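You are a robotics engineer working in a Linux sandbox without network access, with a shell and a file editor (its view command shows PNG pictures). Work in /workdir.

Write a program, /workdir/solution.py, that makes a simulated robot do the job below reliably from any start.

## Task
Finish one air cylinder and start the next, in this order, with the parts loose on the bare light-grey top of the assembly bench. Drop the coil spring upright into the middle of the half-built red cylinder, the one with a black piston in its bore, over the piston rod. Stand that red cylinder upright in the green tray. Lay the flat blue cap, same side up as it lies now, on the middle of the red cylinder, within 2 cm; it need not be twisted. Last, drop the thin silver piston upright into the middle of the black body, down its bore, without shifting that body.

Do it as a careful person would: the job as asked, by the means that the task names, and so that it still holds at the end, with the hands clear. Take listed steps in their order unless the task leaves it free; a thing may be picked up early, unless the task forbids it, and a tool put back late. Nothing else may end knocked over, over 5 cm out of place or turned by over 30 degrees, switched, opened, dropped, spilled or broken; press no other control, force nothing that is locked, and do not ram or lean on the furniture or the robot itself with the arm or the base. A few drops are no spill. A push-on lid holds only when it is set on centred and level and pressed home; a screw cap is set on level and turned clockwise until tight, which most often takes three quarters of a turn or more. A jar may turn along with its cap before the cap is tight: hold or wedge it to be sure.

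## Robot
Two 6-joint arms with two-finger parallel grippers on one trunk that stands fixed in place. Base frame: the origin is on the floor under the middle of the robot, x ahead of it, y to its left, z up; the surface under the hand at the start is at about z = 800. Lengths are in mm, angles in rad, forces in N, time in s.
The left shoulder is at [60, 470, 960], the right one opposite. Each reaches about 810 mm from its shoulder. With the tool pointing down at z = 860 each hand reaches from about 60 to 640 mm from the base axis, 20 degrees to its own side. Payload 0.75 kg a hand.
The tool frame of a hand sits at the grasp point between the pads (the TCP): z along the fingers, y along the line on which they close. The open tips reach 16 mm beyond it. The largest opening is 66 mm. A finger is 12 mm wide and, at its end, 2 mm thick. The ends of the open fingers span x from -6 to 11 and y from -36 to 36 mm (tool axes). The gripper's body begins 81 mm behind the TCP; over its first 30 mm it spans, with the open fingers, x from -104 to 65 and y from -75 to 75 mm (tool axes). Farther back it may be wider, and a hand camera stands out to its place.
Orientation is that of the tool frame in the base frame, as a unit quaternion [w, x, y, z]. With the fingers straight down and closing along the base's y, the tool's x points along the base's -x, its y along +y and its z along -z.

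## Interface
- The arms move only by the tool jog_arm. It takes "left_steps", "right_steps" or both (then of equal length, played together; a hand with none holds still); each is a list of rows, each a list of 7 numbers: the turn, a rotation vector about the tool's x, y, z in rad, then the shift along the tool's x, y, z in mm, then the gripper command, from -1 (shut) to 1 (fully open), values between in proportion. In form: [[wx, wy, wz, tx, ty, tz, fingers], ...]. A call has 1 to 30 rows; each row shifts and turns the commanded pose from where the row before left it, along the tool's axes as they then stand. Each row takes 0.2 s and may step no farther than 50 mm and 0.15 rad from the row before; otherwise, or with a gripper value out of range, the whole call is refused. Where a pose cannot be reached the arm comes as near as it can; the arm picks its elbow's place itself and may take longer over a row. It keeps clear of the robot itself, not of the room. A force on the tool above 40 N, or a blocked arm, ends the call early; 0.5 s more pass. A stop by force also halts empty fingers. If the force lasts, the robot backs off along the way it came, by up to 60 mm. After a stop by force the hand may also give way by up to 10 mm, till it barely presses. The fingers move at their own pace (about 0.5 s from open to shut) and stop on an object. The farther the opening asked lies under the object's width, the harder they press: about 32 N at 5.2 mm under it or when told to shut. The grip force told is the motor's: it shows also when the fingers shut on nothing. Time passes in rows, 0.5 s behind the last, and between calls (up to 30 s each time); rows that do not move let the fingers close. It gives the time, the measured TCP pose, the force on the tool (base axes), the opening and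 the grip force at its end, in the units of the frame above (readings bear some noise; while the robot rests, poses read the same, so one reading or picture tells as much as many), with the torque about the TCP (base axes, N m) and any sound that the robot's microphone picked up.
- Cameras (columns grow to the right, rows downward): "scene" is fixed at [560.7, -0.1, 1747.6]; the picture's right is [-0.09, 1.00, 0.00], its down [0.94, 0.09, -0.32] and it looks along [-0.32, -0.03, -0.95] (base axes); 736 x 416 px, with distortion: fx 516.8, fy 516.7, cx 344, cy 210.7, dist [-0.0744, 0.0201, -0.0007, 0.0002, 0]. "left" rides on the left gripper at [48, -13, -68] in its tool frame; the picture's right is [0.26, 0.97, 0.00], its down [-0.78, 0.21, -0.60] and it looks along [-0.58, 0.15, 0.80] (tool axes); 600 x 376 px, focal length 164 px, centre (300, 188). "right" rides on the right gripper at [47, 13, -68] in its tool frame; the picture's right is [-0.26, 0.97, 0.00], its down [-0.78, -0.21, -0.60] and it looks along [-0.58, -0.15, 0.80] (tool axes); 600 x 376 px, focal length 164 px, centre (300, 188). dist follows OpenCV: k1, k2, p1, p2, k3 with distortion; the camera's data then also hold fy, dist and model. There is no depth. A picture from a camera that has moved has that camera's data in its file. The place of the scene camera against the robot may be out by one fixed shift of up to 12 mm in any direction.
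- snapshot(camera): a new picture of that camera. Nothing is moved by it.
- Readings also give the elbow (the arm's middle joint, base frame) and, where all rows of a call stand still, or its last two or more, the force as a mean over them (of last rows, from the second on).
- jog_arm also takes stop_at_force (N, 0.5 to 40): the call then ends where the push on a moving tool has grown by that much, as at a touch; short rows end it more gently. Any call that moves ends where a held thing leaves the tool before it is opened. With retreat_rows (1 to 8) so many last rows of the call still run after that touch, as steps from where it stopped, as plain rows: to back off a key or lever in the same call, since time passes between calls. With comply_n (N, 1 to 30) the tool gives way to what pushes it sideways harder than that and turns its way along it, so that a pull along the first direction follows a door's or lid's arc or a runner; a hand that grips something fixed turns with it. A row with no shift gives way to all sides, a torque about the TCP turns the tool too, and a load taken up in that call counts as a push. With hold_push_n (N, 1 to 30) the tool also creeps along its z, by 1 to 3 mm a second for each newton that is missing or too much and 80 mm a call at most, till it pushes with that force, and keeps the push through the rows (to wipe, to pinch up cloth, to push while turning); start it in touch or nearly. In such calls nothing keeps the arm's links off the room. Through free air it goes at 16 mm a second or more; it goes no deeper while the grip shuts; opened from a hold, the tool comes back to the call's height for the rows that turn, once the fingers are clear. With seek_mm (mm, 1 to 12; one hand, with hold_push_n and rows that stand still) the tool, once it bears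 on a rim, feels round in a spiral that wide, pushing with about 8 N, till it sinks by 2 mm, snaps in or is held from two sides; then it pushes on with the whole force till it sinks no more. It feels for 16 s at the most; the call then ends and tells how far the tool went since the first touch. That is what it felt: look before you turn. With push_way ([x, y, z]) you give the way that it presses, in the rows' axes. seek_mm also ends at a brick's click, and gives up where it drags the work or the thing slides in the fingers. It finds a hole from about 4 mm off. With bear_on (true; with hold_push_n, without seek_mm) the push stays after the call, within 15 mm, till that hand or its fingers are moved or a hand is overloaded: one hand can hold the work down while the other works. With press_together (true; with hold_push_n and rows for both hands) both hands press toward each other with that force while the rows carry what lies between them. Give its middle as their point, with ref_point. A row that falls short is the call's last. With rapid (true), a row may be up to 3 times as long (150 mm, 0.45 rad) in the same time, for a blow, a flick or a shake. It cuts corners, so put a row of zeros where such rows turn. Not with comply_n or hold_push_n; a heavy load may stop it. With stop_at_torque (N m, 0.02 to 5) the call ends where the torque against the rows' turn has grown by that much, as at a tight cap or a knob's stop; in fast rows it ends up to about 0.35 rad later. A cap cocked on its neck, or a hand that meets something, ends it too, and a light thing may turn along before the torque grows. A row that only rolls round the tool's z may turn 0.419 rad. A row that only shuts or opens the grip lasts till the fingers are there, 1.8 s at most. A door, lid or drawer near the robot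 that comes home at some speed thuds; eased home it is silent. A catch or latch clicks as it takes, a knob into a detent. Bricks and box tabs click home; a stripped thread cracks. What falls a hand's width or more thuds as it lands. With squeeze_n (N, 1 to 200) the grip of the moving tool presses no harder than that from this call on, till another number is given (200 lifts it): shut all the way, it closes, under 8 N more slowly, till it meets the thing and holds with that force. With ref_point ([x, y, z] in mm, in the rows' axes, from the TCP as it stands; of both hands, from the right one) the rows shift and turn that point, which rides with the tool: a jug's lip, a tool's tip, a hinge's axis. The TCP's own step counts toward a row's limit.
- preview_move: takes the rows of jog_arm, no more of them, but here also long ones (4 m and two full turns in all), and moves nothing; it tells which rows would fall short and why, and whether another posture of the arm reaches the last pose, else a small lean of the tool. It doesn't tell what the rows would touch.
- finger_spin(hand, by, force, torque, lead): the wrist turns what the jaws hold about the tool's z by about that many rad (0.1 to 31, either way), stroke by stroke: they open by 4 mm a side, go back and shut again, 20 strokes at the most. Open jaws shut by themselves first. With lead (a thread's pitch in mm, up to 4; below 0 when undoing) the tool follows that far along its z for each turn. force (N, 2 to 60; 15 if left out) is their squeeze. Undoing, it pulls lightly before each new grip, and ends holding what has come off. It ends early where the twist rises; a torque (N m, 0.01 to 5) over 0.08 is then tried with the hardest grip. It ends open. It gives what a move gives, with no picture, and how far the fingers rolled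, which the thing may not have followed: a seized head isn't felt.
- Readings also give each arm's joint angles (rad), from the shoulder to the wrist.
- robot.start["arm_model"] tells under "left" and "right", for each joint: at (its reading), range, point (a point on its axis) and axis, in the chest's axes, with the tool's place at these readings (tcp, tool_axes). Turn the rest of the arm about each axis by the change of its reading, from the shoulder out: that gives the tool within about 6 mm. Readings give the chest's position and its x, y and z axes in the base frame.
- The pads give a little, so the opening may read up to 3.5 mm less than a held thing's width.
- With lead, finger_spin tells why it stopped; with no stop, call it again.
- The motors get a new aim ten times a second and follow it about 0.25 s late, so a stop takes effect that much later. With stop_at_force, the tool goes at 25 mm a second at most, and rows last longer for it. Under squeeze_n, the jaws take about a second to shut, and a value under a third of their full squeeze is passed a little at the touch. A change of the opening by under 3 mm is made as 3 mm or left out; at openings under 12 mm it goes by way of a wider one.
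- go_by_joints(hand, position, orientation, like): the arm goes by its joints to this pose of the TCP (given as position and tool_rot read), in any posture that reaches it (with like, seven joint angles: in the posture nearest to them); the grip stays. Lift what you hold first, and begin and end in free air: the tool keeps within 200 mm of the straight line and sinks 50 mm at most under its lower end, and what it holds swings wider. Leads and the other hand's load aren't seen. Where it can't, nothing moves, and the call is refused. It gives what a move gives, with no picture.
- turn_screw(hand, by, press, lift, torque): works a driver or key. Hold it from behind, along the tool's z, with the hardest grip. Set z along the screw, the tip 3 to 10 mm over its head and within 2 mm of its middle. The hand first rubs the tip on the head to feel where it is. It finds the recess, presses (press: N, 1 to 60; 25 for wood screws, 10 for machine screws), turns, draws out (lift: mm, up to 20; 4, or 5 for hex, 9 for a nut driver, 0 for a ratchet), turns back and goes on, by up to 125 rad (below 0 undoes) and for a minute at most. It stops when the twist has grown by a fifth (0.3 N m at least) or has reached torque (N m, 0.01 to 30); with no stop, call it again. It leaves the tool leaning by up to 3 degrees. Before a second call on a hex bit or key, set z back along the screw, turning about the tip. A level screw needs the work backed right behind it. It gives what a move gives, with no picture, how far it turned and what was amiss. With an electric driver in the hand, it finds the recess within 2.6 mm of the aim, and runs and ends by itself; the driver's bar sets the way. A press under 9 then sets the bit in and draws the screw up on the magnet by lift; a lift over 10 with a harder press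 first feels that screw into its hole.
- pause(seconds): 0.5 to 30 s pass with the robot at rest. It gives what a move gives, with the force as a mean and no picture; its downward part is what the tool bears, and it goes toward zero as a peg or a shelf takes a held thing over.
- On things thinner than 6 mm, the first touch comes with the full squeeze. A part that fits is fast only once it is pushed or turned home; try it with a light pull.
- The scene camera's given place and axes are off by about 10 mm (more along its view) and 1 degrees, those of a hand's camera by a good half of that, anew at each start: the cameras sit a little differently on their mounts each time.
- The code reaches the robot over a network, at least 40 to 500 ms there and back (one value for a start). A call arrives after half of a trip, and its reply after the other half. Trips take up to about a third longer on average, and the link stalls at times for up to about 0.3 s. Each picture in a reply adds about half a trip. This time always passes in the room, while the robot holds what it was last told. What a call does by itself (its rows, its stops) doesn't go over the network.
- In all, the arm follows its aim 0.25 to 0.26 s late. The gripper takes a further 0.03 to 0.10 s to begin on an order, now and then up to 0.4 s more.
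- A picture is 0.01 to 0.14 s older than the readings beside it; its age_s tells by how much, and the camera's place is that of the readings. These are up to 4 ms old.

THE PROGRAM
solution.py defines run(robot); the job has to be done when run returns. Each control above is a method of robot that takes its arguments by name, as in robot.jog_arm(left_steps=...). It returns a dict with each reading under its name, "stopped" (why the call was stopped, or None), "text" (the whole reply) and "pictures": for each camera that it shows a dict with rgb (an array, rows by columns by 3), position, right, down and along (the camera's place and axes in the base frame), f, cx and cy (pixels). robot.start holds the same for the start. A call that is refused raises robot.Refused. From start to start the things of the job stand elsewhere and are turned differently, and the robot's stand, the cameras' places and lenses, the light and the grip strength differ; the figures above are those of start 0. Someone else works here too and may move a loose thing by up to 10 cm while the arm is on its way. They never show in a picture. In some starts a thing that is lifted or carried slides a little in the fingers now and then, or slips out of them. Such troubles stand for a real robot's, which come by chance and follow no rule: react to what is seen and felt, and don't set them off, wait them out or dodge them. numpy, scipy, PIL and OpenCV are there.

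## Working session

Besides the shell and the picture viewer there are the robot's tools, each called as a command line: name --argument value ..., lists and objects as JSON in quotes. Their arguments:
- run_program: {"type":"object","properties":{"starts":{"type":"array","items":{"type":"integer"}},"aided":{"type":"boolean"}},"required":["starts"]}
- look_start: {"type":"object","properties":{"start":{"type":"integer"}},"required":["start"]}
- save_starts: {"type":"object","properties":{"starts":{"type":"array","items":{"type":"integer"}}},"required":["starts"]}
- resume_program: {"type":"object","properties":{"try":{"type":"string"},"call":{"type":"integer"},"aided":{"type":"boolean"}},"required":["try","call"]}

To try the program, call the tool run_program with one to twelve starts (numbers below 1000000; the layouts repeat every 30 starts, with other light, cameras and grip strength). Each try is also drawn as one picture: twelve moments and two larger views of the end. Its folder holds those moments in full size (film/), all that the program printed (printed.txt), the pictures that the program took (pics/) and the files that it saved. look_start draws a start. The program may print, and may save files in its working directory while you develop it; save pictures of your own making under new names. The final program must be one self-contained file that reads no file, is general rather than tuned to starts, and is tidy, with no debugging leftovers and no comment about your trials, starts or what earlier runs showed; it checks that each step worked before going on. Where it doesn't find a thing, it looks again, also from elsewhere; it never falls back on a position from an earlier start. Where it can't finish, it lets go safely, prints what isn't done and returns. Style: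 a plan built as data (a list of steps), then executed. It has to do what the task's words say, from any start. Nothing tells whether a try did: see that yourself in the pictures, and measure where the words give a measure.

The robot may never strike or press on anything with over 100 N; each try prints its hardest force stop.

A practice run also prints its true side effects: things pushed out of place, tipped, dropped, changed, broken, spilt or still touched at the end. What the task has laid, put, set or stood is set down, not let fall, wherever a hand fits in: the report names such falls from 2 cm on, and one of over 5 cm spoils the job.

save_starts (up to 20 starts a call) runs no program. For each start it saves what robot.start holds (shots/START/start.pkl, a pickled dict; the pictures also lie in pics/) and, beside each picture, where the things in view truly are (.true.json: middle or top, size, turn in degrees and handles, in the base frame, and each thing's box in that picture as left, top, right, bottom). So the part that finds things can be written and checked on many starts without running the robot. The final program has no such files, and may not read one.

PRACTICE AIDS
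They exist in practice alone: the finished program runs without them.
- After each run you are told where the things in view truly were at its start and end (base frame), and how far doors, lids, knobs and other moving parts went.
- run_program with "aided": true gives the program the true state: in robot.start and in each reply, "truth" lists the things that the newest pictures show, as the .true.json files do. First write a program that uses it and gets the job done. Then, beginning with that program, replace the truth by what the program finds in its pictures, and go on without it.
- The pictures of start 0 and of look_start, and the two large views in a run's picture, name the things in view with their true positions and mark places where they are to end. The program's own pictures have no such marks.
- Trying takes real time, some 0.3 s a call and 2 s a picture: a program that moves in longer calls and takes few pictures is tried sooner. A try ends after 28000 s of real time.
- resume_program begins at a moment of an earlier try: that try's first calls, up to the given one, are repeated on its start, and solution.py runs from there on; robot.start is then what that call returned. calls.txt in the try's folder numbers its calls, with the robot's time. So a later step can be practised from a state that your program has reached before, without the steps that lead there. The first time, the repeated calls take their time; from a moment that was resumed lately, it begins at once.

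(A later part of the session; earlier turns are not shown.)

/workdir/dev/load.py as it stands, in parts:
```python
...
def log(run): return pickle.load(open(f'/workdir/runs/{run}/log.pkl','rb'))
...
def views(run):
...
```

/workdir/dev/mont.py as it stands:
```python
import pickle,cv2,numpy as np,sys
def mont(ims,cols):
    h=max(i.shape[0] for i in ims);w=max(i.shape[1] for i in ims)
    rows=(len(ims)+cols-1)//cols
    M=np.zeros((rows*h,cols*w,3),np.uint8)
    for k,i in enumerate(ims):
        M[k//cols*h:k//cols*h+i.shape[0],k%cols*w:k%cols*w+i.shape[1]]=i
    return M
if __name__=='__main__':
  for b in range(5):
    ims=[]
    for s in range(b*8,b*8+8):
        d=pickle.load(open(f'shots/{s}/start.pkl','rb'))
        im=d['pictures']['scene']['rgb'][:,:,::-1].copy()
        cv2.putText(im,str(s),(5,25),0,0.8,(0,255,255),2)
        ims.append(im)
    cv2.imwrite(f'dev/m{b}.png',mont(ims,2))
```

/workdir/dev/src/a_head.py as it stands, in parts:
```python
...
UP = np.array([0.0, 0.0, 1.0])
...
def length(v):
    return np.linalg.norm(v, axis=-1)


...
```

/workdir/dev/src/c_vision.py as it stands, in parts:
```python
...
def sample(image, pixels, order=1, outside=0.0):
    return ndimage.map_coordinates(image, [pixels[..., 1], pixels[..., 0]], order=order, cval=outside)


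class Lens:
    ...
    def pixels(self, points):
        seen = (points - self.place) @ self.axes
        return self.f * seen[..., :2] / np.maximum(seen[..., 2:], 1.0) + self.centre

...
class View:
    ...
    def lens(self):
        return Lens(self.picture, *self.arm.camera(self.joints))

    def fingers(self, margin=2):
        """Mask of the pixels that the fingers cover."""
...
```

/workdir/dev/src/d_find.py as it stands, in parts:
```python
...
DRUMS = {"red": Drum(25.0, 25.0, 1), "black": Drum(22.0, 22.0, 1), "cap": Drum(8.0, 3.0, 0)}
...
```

```bash
cd /workdir/dev; cat src/e_world.py p2.py hook.py load.py sn.py
```

```text
# ---------------------------------------------------------------- what is known of the bench

class Mark:
    """A part for as long as it stays put: the middle of its top."""

    def __init__(self, name, top):
        self.name, self.top = name, np.array(top, float)


Sighting = namedtuple("Sighting", "arm joints mark seen")     # seen: the top in the camera's frame


def calibrate(arms, sightings):
    """Adjust the arms' errors and the marks till all sightings of each mark agree."""
    marks = list({id(s.mark): s.mark for s in sightings}.values())
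    size = len(ERROR_SPREAD) + len(DRUMS)
    tops = np.array([mark.top for mark in marks])
    groups = []
    for arm in arms:
        own = [s for s in sightings if s.arm is arm]
        if own:
            groups.append((arm, np.array([s.joints for s in own]), np.array([s.seen for s in own]),
                           [marks.index(s.mark) for s in own], [list(DRUMS).index(s.mark.name) for s in own]))

    def unpack(values):
        return values[:size * len(groups)].reshape(-1, size), np.c_[values[size * len(groups):].reshape(-1, 2), np.zeros(len(marks))]

    def misfit(values):
        scaled, moves = unpack(values)
        rows = [scaled.ravel()]
        for own, (arm, joints, seen, index, kind) in zip(scaled, groups):
            place, axes = arm.camera(joints, own[:-len(DRUMS)] * ERROR_SPREAD)
            gap = np.einsum("nij,ni->nj", axes, (tops + moves)[index] - place) - seen
            far = length(seen) / 100
            along = np.sum(gap * unit(seen), 1)
            across = (gap - along[:, None] * unit(seen)) / (0.25 * far[:, None])
            both = np.c_[across, along / (0.8 * far ** 2) + own[-len(DRUMS):][kind]]
            rows.append((both / (1 + length(both)[:, None] ** 2 / 9) ** 0.3).ravel())
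        return np.concatenate(rows)

    start = np.concatenate([np.r_[group[0].errors / ERROR_SPREAD, np.zeros(len(DRUMS))] for group in groups] + [np.zeros(2 * len(marks))])
    result = least_squares(misfit, start, method="lm", ftol=1e-4)
    scaled, moves = unpack(result.x)
    for own, group in zip(scaled, groups):
        group[0].errors = own[:-len(DRUMS)] * ERROR_SPREAD
    for mark, move in zip(marks, moves):
        mark.top += move
    return result


class Bench:
    """Where the parts are, kept up to date from every picture."""

    def __init__(self, arms):
        self.arms = arms
        self.marks, self.sightings = {}, []

    def add_sighting(self, view, mark, top):
        lens = view.lens()
        self.sightings.append(Sighting(view.arm, view.joints, mark, (top - lens.place) @ lens.axes))

    def look(self, arm):
        """Take a picture; view.tops tells where it shows the round parts that are in their places."""
        view = View(arm, arm.robot.snapshot(camera=arm.side)["pictures"][arm.side])
        lens, hidden, pixels = view.lens(), view.fingers(), {}
        for name, mark in self.marks.items():
            far = length(mark.top - lens.place)
            if name not in DRUMS or far > 400 or (mark.top - lens.place) @ lens.axes[:, 2] < 0.4 * far:
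                continue
            for start in [mark.top] + find_drums(view, name, mark.top[2] - DRUMS[name].height):
                top, visible, matched = fit_drum(view, name, start, hidden, (30, 30, 30))
                if visible > 0.45 and matched > 0.8 and length(top - mark.top) < 6 + 0.04 * far:
                    pixels[name] = lens.pixels(top)
                    if visible > 0.75:
                        self.add_sighting(view, mark, top)
                    note("seen", name, top - mark.top, visible, matched)
                    break
        if pixels:
            calibrate(self.arms, self.sightings)
        view.tops = {name: view.lens().on_level(pixel, self.marks[name].top[2]) for name, pixel in pixels.items()}
        note("state", {a.side: (a.errors.copy(), a.mount_error.copy()) for a in self.arms}, {n: m.top.copy() for n, m in self.marks.items()}, view.tops)
        return view

    def mark_drums(self, views, names):
        """Mark each of these parts where most of the pictures show it."""
        for name in names:
            hits = [(view, top) for view in views for top in find_drums(view, name)]
            groups = [[hit for hit in hits if length(hit[1] - top) < 45] for _, top in hits]
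            if groups:
                group = max(groups, key=lambda group: sum(1 / length(top - view.lens().place) for view, top in group))
                middle = np.median([top for _, top in group], 0)
                self.marks[name] = Mark(name, [middle[0], middle[1], BENCH + DRUMS[name].height])
                for view, top in group:
                    self.add_sighting(view, self.marks[name], top)
        if self.sightings:
            calibrate(self.arms, self.sightings)


SURVEY = [(250, 300, 940, 0.7, 0.35), (420, 330, 930, 0.8, 0.5), (380, 200, 920, 1.9, 0.3), (470, 100, 920, 0.4, 0.45), (310, 70, 930, 0.7, 0.35)]
HEIGHT = dict(spring=14, piston=21, red=25, black=22, cap=8, tray=3)
def run(robot):
    arms = [Arm(robot, s) for s in ('left', 'right')]; B = Bench(arms)
    def park(a): return (260, -420 * a.sign, 1040, 0.6, 0.2)
    for a in arms:
        a.rise(1060); p = a.pose
        a.travel((260, -420 * a.sign, 1060, p[3], 0), park(a))
    V = []
    def over(a, p): a.travel(np.r_[p[:2], 1040, p[3:]], p)
    def home(a): a.rise(1040); a.travel(park(a))
    def edges():
        return [[e for e in (find_bench_edge(v, *k) for v in V) if e is not None] for k in ((0, -1), (0, 1), (1, 1))]
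    a = arms[0]
    for p in [(300, 130, 1040, 0.9, 0.3), (420, 130, 1040, 0.6, 0.45)]:
        a.travel(p); note('survey'); V.append(B.look(a))
    near, far, left = [np.median(e) if e else d for e, d in zip(edges(), (250, 550, 200))]
    ys = np.linspace(left - 120, -340, 4)
    for a, (y0, y1) in zip(arms, (ys[:2], ys[:1:-1])):
        for k, p in enumerate([(near + 50, y0, 930, 0.7, 0.3), (far - 160, y0, 930, 0.6, 0.45), (far - 150, y1, 920, 0.5, 0.5), (near + 50, y1, 920, 1.2, 0.3)]):
            over(a, p) if k == 0 else a.travel(p)
            note('survey'); V.append(B.look(a))
        print(calibrate_mount([v for v in V if v.arm is a])); home(a)
    for k in range(2):
        B.sightings = []; B.mark_drums(V, DRUMS)
    print(np.round([np.median(e) for e in edges()]))
    N = dict(spring='coil spring', red='half-built cylinder', cap='dispensed cylinder cap', piston='thin piston', black='narrow-bore cylinder body', tray='finished tray')
    T = lambda n: complex(*robot.truth[N[n]]['centre'][:2])
    anchors = [(B.marks[n], T(n)) for n in DRUMS]
    def oracle(n):
        e = np.array([complex(*m.top[:2]) for m, _ in anchors]); t = np.array([t for _, t in anchors])
        r = np.sum((e - e.mean()) * np.conj(t - t.mean())); z = e.mean() + r / abs(r) * (T(n) - t.mean())
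        return np.array([z.real, z.imag, 800 + HEIGHT[n]])
    def where(n, v=None):
        if n not in DRUMS: return oracle(n)
        pass
        return v.tops[n] if v and n in v.tops else B.marks[n].top
    cur = None
    for part, dest, depth, opening, sink in [('spring', 'red', 5, 30, 5), ('piston', 'black', 7, 26, 10)]:
        def need(a):
            return next((l for l in np.arange(0.25, 1.2, 0.02) if all(length(a.wrist_at(np.r_[where(n) + [0, 0, 15], 0.3, l])) < 575 for n in (part, dest))), 9)
        a = min(arms, key=lambda a: (need(a), max(length(where(n) - a.shoulder) for n in (part, dest)))); lean = need(a)
        if cur and cur is not a: home(cur)
        if cur is not a: a.travel(np.r_[where(dest if dest in DRUMS else part)[:2], 1040, 0.8, lean])
        cur = a; P = lambda p, dz=0, turn=0.3, back=0: np.r_[p + [0, 0, dz] - back * turn_z(a.bearing(p))[:, 0], turn, lean]
        def look(tag): note(tag); return B.look(a)
        a.opening = 66
        ref = dest if dest in DRUMS else part
        for dz, turn, back in ((70, 0.8, 50), (25, 0.3, 20)):
            a.travel(P(where(ref), dz, turn, back)); look('study')
        a.rise(880); a.opening = opening
        a.travel(P(where(part), 60, back=40)); v = look(part + '0')
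        a.travel(P(where(part, v), 25, back=20)); v = look(part + '1')
        a.take_aim(); a.travel(P(where(part, v), 25, back=-2), P(where(part, v), 15, back=-0.5), sinking=True); v = look(part + '2')
        a.lower(where(part, v) + [0, 0, 5], 2); v = look(part + '3')
        top = where(part, v); g = a.lower(top - [0, 0, depth], 1.5)
        a.set_opening(0); tip, axes = a.tool(); held = axes.T @ (top - tip); held[1] = 0; held += axes.T @ [0, 0, -HEIGHT[part]]
        print(part, a.side, round(lean, 2), 'gap', g, 'w', a.width, 'held', held); B.marks.pop(part, None)
        look(part + '4'); a.travel(P(tip, 15), step=10); look(part + '5'); a.travel(P(tip, 50), step=15)
        def goal(v, dz):
            t = where(dest, v); return t + [0, 0, dz] - a.axes_at(P(t)) @ held
        a.travel(P(goal(None, 30))); v = look(part + '6')
        a.take_aim(); a.travel(P(goal(v, 28), back=-2), P(goal(v, 18), back=-0.5), sinking=True)
        a.lower(goal(v, 12), 1.0); v = look(part + '7')
        g = a.lower(goal(v, 3), 1.0); look(part + '8')
        g2 = a.lower(goal(v, -sink)); look(part + '9')
        print(' gate', g, 'end', g2, 'w', a.width, robot.truth[N[part]]['centre'], robot.truth[N[part]]['tilt'])
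        tip, axes = a.tool()
        a.set_opening(a.width + 10); a.travel(P(tip, 30), step=15); a.set_opening(66)
        if part == 'red': B.marks[part] = Mark(part, [*(tip + axes @ held)[:2], 828])
        if part == 'cap': B.marks.pop('red')
        look(part + 'A'); a.rise(890)
        print(' ->', robot.truth[N[part]]['centre'], robot.truth[N[part]]['tilt'], robot.truth[N[dest]]['centre'])


import pickle as _pickle, traceback as _tb, time as _time
_LOG = []
def note(*a):
    _LOG.append(('note',) + a)
class _Rec:
    def __init__(s, r):
        s._r = r; s.start = r.start; s.Refused = r.Refused; s.truth = {}; s._t(r.start)
        _LOG.append(('start', {}, r.start))
    def _t(s, o):
        s.truth.update({t['name']: t for t in o.get('truth', []) if 'centre' in t})
    def __getattr__(s, n):
        def f(**k):
            o = getattr(s._r, n)(**k); s._t(o)
            _LOG.append((n, k, o if n == 'snapshot' else {a: b for a, b in o.items() if a != 'truth'}))
            return o
        return f
_run = run
def run(robot):
    np.set_printoptions(precision=2, suppress=True, linewidth=170)
    try:
        _run(_Rec(robot))
    except Exception:
        print(_tb.format_exc())
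    print('calls', len([e for e in _LOG if e[0] != 'note']), 'pics', len([e for e in _LOG if e[0] == 'snapshot']), 'cpu %.0f' % _time.process_time())
    _pickle.dump(_LOG, open('log.pkl', 'wb'))
import glob,pickle,numpy as np,cv2,sys
np.set_printoptions(precision=2,suppress=True,linewidth=190)
def note(*a): pass
for f in sorted(glob.glob('/workdir/dev/src/*.py')): exec(compile(open(f).read(),f,'exec'))
from reach import N
from mont import mont
class Fake:
    def __init__(s,st): s.start=st
def log(run): return pickle.load(open(f'/workdir/runs/{run}/log.pkl','rb'))
def shot(s): return pickle.load(open(f'/workdir/shots/{s}/start.pkl','rb'))
def views(run):
    L=log(run);st=L[0][2];arms={s:Arm(Fake(st),s) for s in('left','right')};V=[];tag=None;T={}
    for e in L:
        if e[0]=='note':
            if len(e)==2: tag=e[1]
            continue
        T.update({t['name']:t for t in e[2].get('truth',[]) if 'centre' in t})
        if e[0]=='snapshot':
            c=e[1]['camera']
            if c in arms:
                v=View(arms[c],e[2]['pictures'][c]);v.tag=tag;v.T={k:np.array(T[n]['centre']) for k,n in N.items() if n in T};v.full={k:T[n] for k,n in N.items() if n in T};V.append(v)
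        elif 'left_position' in e[2]:
            for a in arms.values(): a.read(e[2])
    return arms,V
def fused(a,o):
    s=a.side;q0=np.delete(o[s+'_joint angles'],2);p=np.array(o[s+'_position']);w,x,y,z=o[s+'_tool_rot'];R=Rotation.from_quat([x,y,z,w]).as_matrix()
    def e(q):
        t,B=a.forward(q);return np.r_[(t-p)/0.07,Rotation.from_matrix(B@R.T).as_rotvec()/0.0008,(q-q0)/0.0005]
    r=e(q0);J=np.array([(e(q0+1e-6*d)-r)/1e-6 for d in np.eye(6)]).T
    return q0-np.linalg.lstsq(J,r,rcond=None)[0]
def moves(run):
    L=log(run);st=L[0][2];arms={s:Arm(Fake(st),s) for s in('left','right')};out=[];tag=None
    for e in L:
        if e[0]=='note':
            if len(e)==2: tag=e[1]
        elif e[0]=='go_by_joints':
            w,x,y,z=e[1]['orientation'];arms[e[1]['hand']].aim=(np.array(e[1]['position']),Rotation.from_quat([x,y,z,w]).as_matrix())
        elif e[0]=='jog_arm':
            for s,a in arms.items():
                if s+'_steps' not in e[1]: continue
                p,R=a.aim;Q=[]
                for r in e[1][s+'_steps']: p=p+R@r[3:6];R=R@Rotation.from_rotvec(r[:3]).as_matrix();Q.append(a.inverse(p,R))
                a.aim=(p,R);out.append(dict(arm=a,tag=tag,Q=np.array(Q),qc=Q[-1],q=fused(a,e[2]),n=len(Q),t=e[2]['clock'],o=e[2]))
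    return out
from load import *
import re
# sn.py regex cols scale half runs...
pat,cols,sc,h=sys.argv[1],int(sys.argv[2]),float(sys.argv[3]),int(sys.argv[4]);ims=[]
for run in sys.argv[5:]:
    arms,V=views(run)
    for e in log(run):
        if e[:2]==('note','mount'): arms[e[2]].mount_error=e[3]
    for i,v in enumerate(V):
        if re.search(pat,f'{i} {v.tag}'):
            c=Lens(v.picture,*v.arm.mount()).pixels(np.zeros(3)).round()
            im=cv2.resize(cv2.getRectSubPix(v.picture['rgb'][:,:,::-1].copy(),(2*h+1,2*h+1),(c[0],c[1]-h//4)),None,fx=sc,fy=sc,interpolation=cv2.INTER_CUBIC) if h else cv2.resize(v.picture['rgb'][:,:,::-1],None,fx=sc,fy=sc,interpolation=cv2.INTER_AREA)
            cv2.putText(im,f'{run.split("start")[1]}:{i} {v.arm.side[0]} {v.tag}',(3,14),0,0.45,(0,255,255),1);ims.append(im)
cv2.imwrite('a.png',mont(ims,cols))
```

```bash
cd /workdir/dev; ls ../runs; python sn.py 'survey' 3 1.0 0 013_start2; cat reach.py; cat ../shots/0/pics/000_scene.true.json | head -c 2500
```

```text
003_start0
004_start0
005_start0
005_start15
005_start21
005_start8
006_start8
007_start8
008_start0
008_start15
008_start21
009_start8
010_start8
011_start8
012_start4
012_start8
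013_start0
013_start10
013_start15
013_start18
013_start2
013_start5
import json,pickle,glob,numpy as np
from base import *
def truth(s):
    T={}
    for f in glob.glob(f'/workdir/shots/{s}/pics/*.true.json'):
        for t in json.load(open(f))['things']:
            if 'centre' in t: T[t['name']]=t
    return T
N=dict(spring='coil spring',red='half-built cylinder',cap='dispensed cylinder cap',piston='thin piston',black='narrow-bore cylinder body',tray='finished tray')
def lean(r,z=840,W=580):
    for a in range(0,80):
        t=np.radians(a)
        if np.hypot(r-216*np.sin(t),z+216*np.cos(t)-960)<W: return a
    return 99
if __name__=='__main__':
  for s in range(30):
    T=truth(s);T.update(truth(s+30) if s<10 else {});P={k:np.array(T[v]['centre'][:2]) for k,v in N.items()}
    out=[]
    for a,b in [('spring','red'),('red','tray'),('cap','tray'),('piston','black')]:
        d={sd[0]:[np.linalg.norm(P[x]-SH[sd][:2]) for x in (a,b)] for sd in SH}
        k=min(d,key=lambda k:max(d[k]))
        out.append(f"{k} {d[k][0]:.0f} {d[k][1]:.0f} ({lean(max(d[k])):2d})")
    print(s,' | '.join(out),'tray',P['tray'],T[N['tray']]['yaw'],'lever',T.get('gauge lever',{}).get('handles'),'plug',T.get('right signal plug',{}).get('centre'))
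{"time_s": 0.0, "things": [{"name": "coil spring", "centre": [526.0, 78.0, 807.0], "size": [15.0, 15.0, 14.0], "yaw": -141.0, "tilt": 0, "foot_top_z": [800.0, 814.0], "box": [390, 371, 399, 380]}, {"name": "half-built cylinder", "centre": [475.0, 50.0, 812.0], "size": [40.0, 40.0, 25.0], "yaw": -90.0, "tilt": 0, "foot_top_z": [800.0, 825.0], "box": [369, 331, 393, 356]}, {"name": "finished tray", "top": [448.0, -218.0, 803.0], "size": [205.0, 74.0], "yaw": 133.0}, {"name": "dispensed cylinder cap", "centre": [299.0, 30.0, 804.0], "size": [40.0, 40.0, 8.0], "yaw": 59.0, "tilt": 0, "foot_top_z": [800.0, 808.0], "box": [367, 237, 389, 258]}, {"name": "thin piston", "centre": [282.0, 207.0, 810.0], "size": [16.0, 16.0, 21.0], "yaw": -44.0, "tilt": 0, "foot_top_z": [800.0, 821.0], "box": [468, 244, 477, 253]}, {"name": "narrow-bore cylinder body", "centre": [501.0, 213.0, 811.0], "size": [40.0, 40.0, 22.0], "yaw": 100.0, "tilt": 0, "foot_top_z": [800.0, 822.0], "box": [460, 356, 486, 381]}, {"name": "finished tray", "centre": [448.0, -218.0, 807.0], "size": [215.0, 84.0, 14.0], "yaw": 133.0, "tilt": 0, "foot_top_z": [800.0, 814.0], "box": [172, 267, 295, 367]}, {"name": "wide piston", "centre": [475.0, 50.0, 813.0], "size": [20.0, 20.0, 21.0], "yaw": -105.0, "tilt": 0, "foot_top_z": [803.0, 824.0], "box": [375, 338, 386, 349]}, {"name": "gauge lever", "centre": [657.0, -323.0, 940.0], "handles": [[645.0, -323.0, 940.0]], "moves": "turns", "axis": [0.0, 1.0, 0.0], "pivot": [706.0, -323.0, 940.0], "now": -0.0, "shut_open": [0.0, 55.0], "box": [118, 413, 131, 439]}, {"name": "right signal plug", "centre": [707.0, -38.0, 851.0], "size": [15.0, 54.0, 47.0], "yaw": -90.0, "tilt": 0, "foot_top_z": [828.0, 874.0]}, {"name": "right signal cable", "centre": [741.0, -11.0, 862.0], "corners":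 [[772.0, -1.0, 794.0], [768.0, 0.0, 804.0], [707.0, -38.0, 875.0], [707.0, -38.0, 875.0]], "top_z": 905.0}]}
```

View /workdir/dev/a.png

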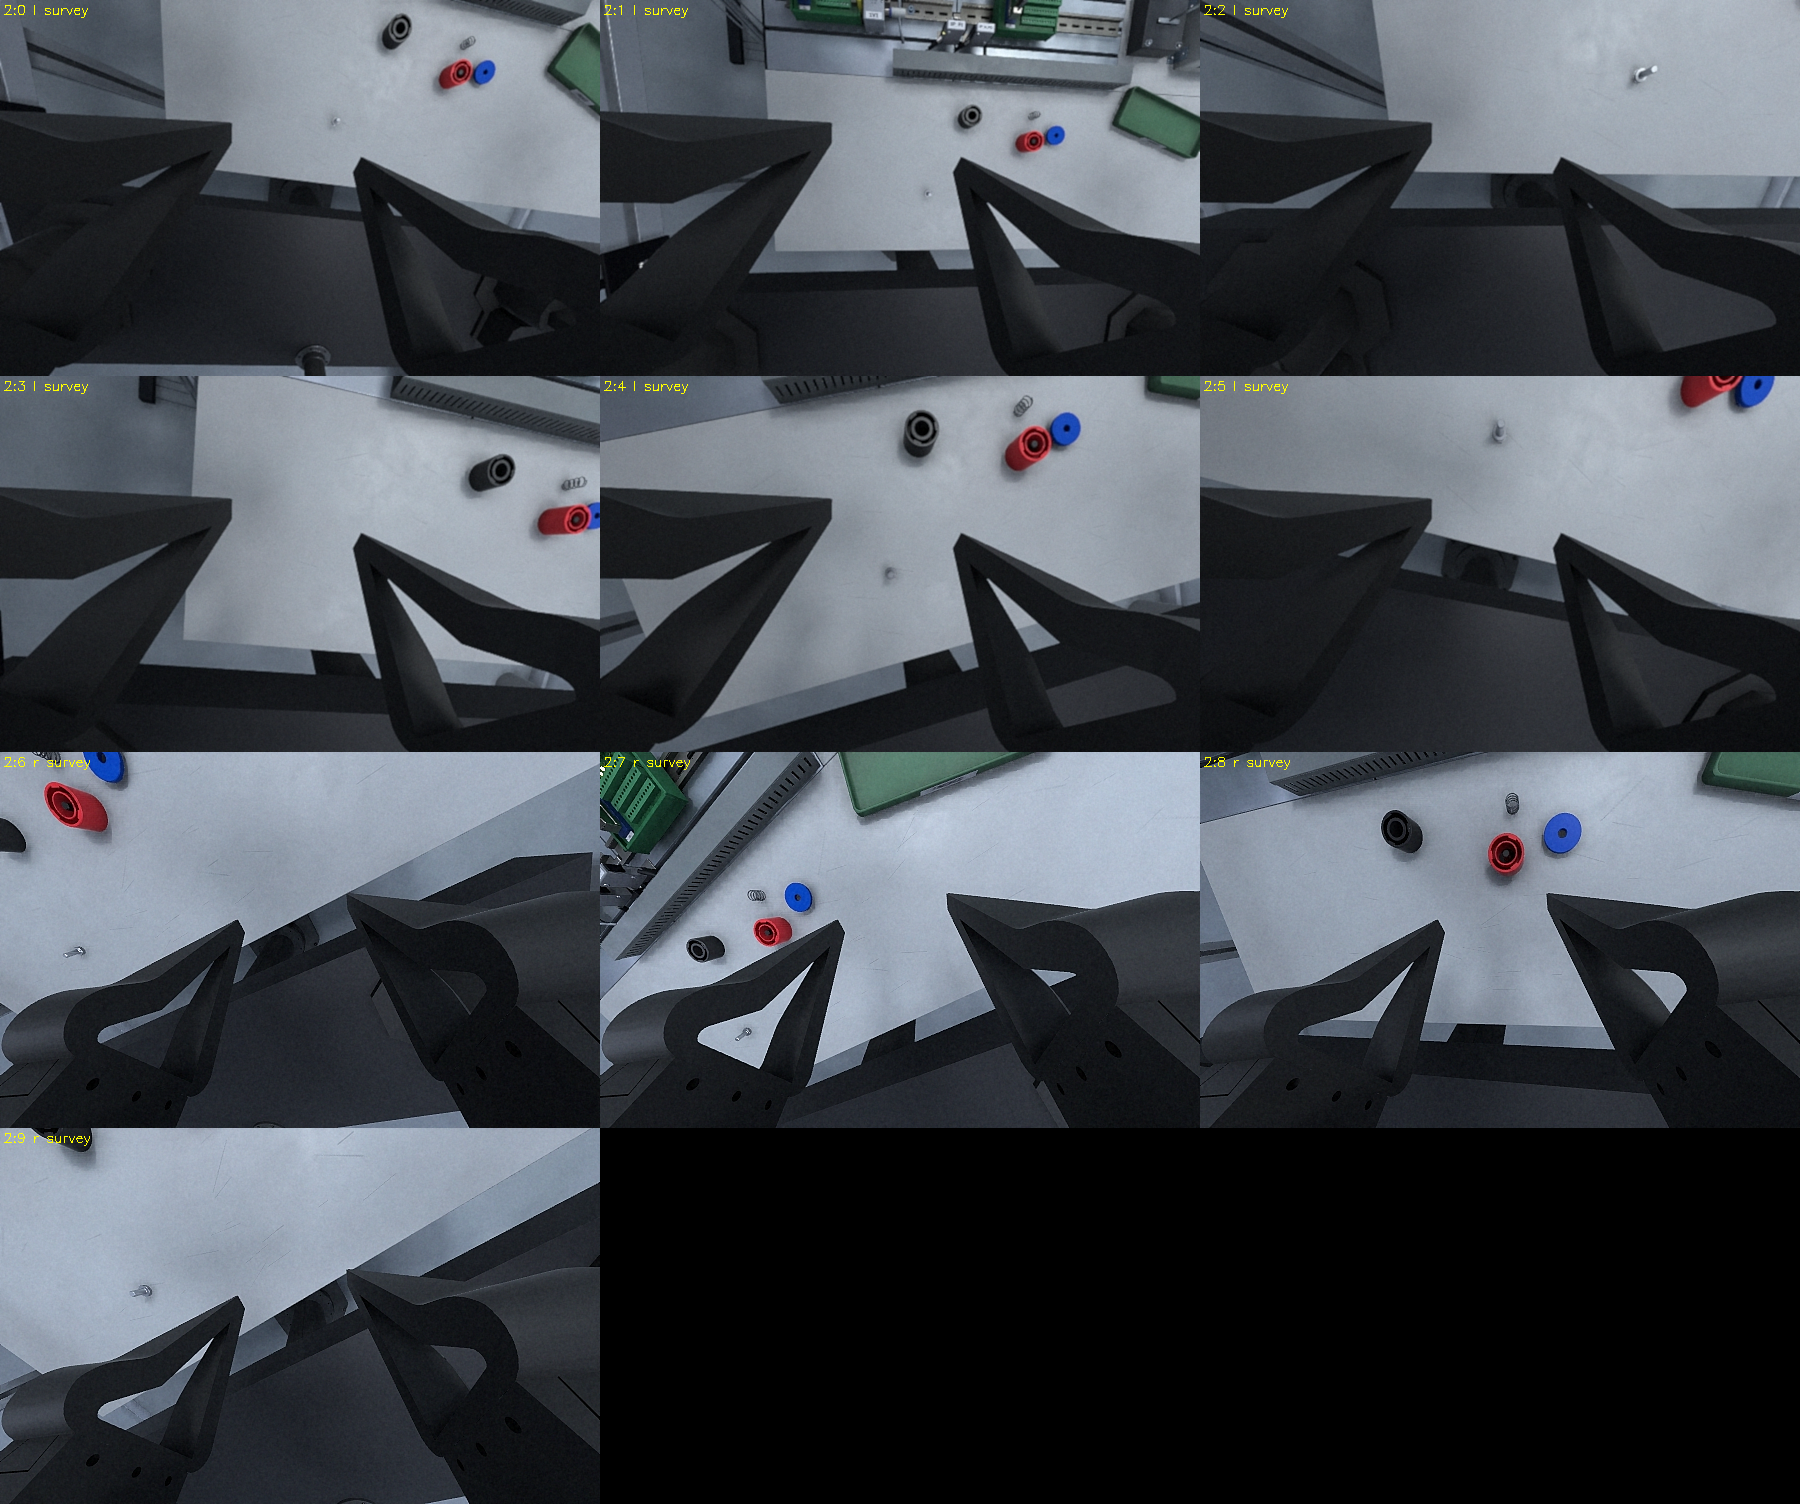

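```bash
cd /workdir/dev; python sn.py 'piston[0134579A]' 8 2.2 50 013_start0 013_start2 013_start5 013_start10 013_start15 013_start18 010_start8
```

```text
(no output)
```

View /workdir/dev/a.png

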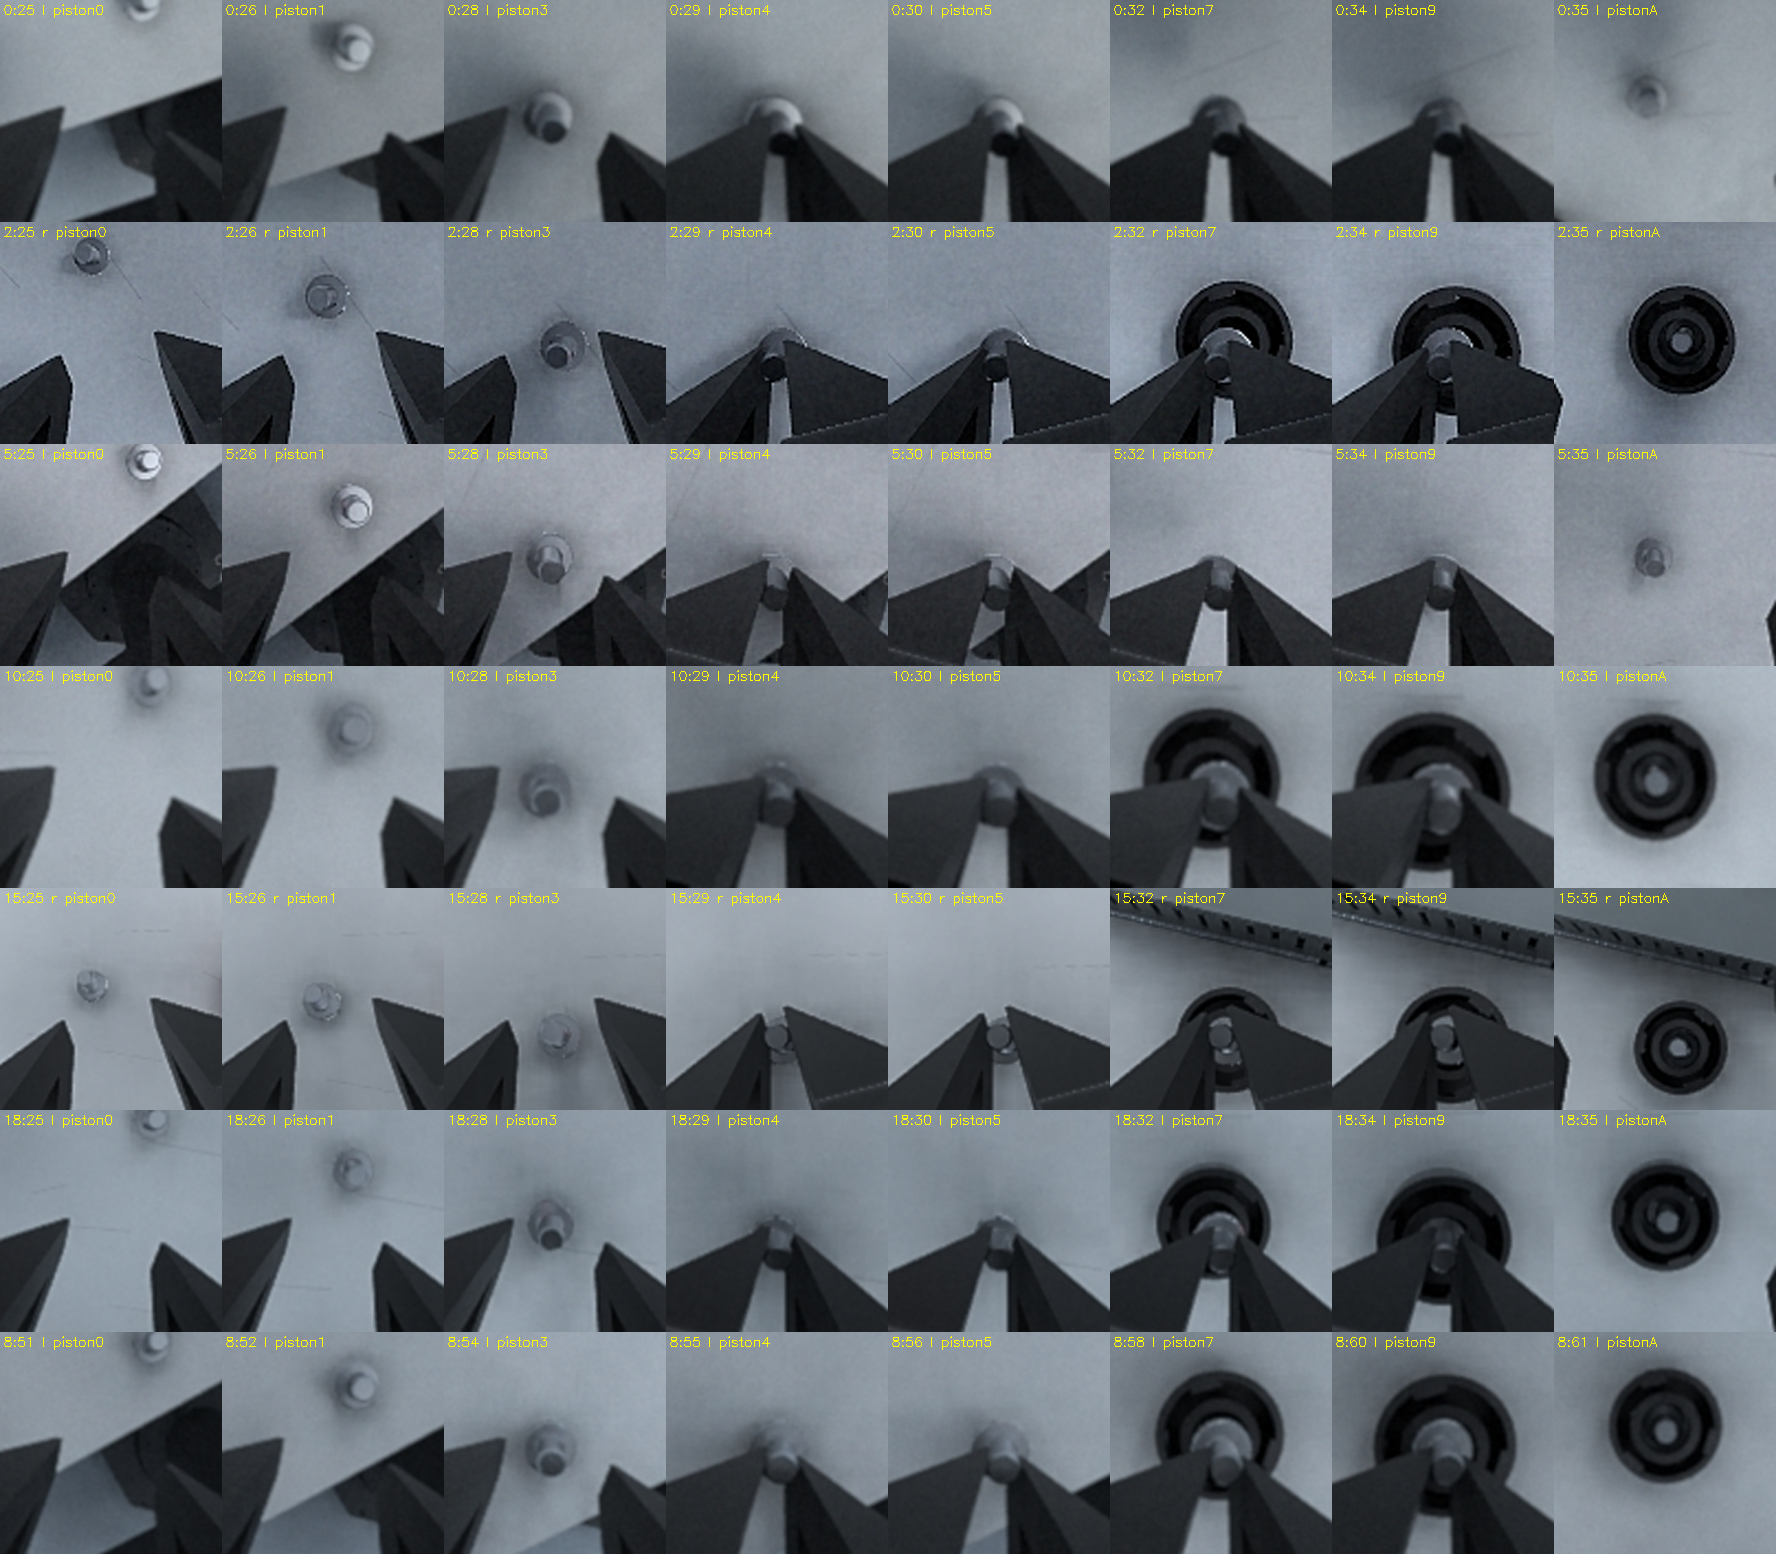

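```bash
cd /workdir/dev; python sn.py 'spring[0134579A]' 8 2.6 42 013_start0 013_start2 013_start5 013_start10 013_start15 013_start18
```

```text
(no output)
```

View /workdir/dev/a.png

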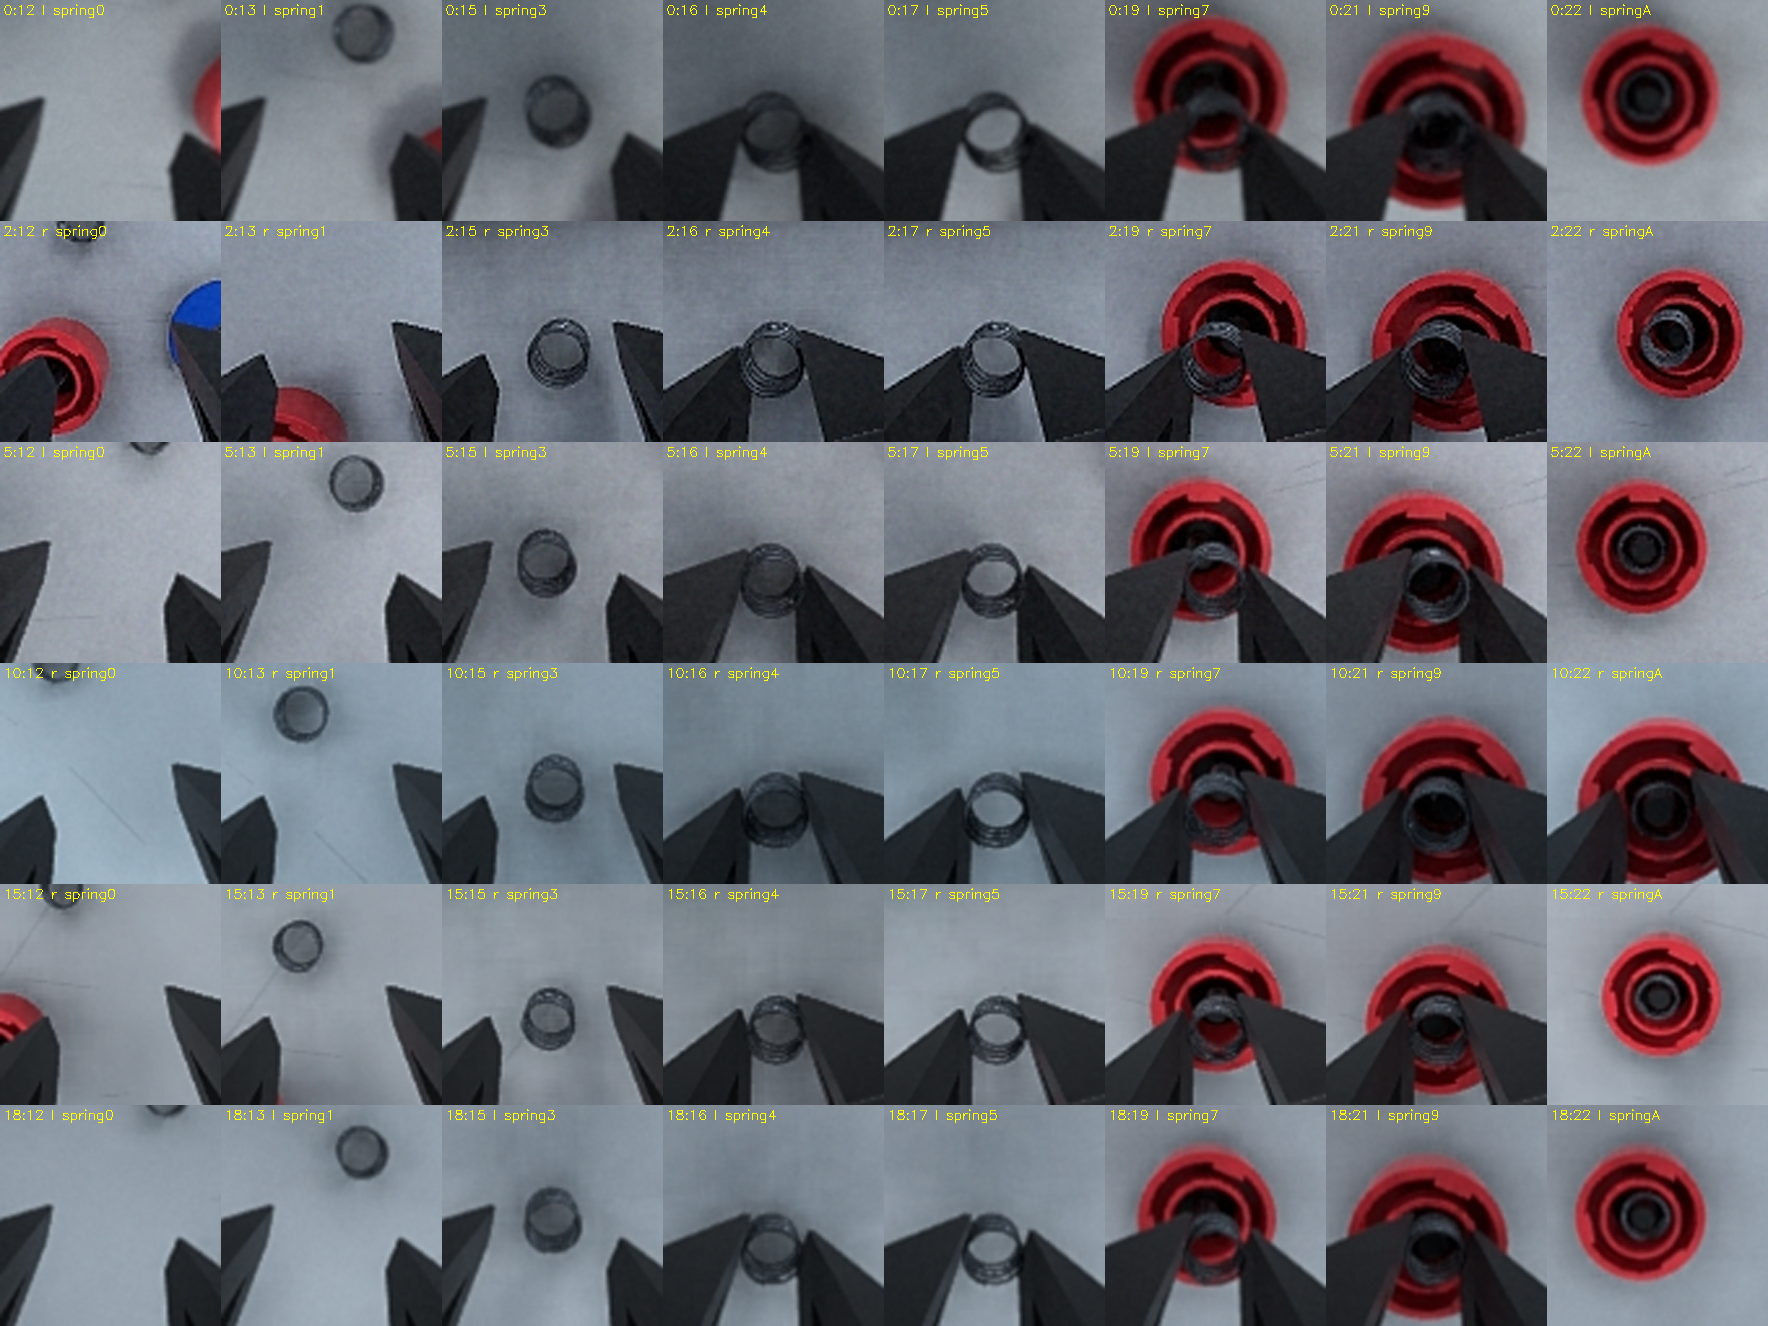

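```bash
cd /workdir/dev; cat > data.py <<'EOF'
from load import *
HEIGHT = dict(spring=14, piston=21, red=25, black=22, cap=8, tray=3)
def calibrated(run):
    """views with the arm errors as they were right after each look; v.est(name) = true place mapped into the program's frame"""
    arms,V=views(run);L=log(run);S=[e for e in L if e[:2]==('note','state')]
    import copy
    first=next(i for i,s in enumerate(S) if s[3])
    tops=S[first][3];names=[n for n in tops if n in DRUMS]
    e=np.array([complex(*tops[n][:2]) for n in names]);t=np.array([complex(*V[first].T[n][:2]) for n in names])
    r=np.sum((e-e.mean())*np.conj(t-t.mean()));r/=abs(r)
    for i,v in enumerate(V):
        s=S[max(min(i,len(S)-1),first)];v.arm=copy.copy(v.arm);v.arm.errors,v.arm.mount_error=s[2][v.arm.side]
        v.E={}
        for n in v.T:
            z=e.mean()+r*(complex(*v.T[n][:2])-t.mean());v.E[n]=np.array([z.real,z.imag,v.full[n]['foot_top_z'][0]])
    return V
RUNS=['013_start0','013_start2','013_start5','013_start10','013_start15','013_start18','010_start8']
EOF
cat > z1.py <<'EOF'
from data import *
ims=[]
for run in ['013_start2','013_start5','013_start15']:
    V=calibrated(run)
    for n in ('spring','piston'):
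        c=[]
        for i,v in enumerate(V):
            if n not in v.E or v.E[n][2]>801: continue
            L=v.lens();p=v.E[n]+[0,0,7];px=L.pixels(p);d=p-L.place
            if sample(v.fingers(15),px[None],0,1)[0]==0 and px[1]>15:
                c.append((length(L.pixels(p+UP)-px),i,px))
        for s,i,px in sorted(c,key=lambda x:-x[0])[:3]:
            im=cv2.resize(cv2.getRectSubPix(V[i].picture['rgb'][:,:,::-1].copy(),(49,49),tuple(px.round())),None,fx=6,fy=6,interpolation=cv2.INTER_CUBIC)
            cv2.putText(im,f'{run[9:]}:{i}',(3,14),0,0.45,(0,255,255),1);ims.append(im)
cv2.imwrite('a.png',mont(ims,6))
EOF
python z1.py
```

```text
(no output)
```

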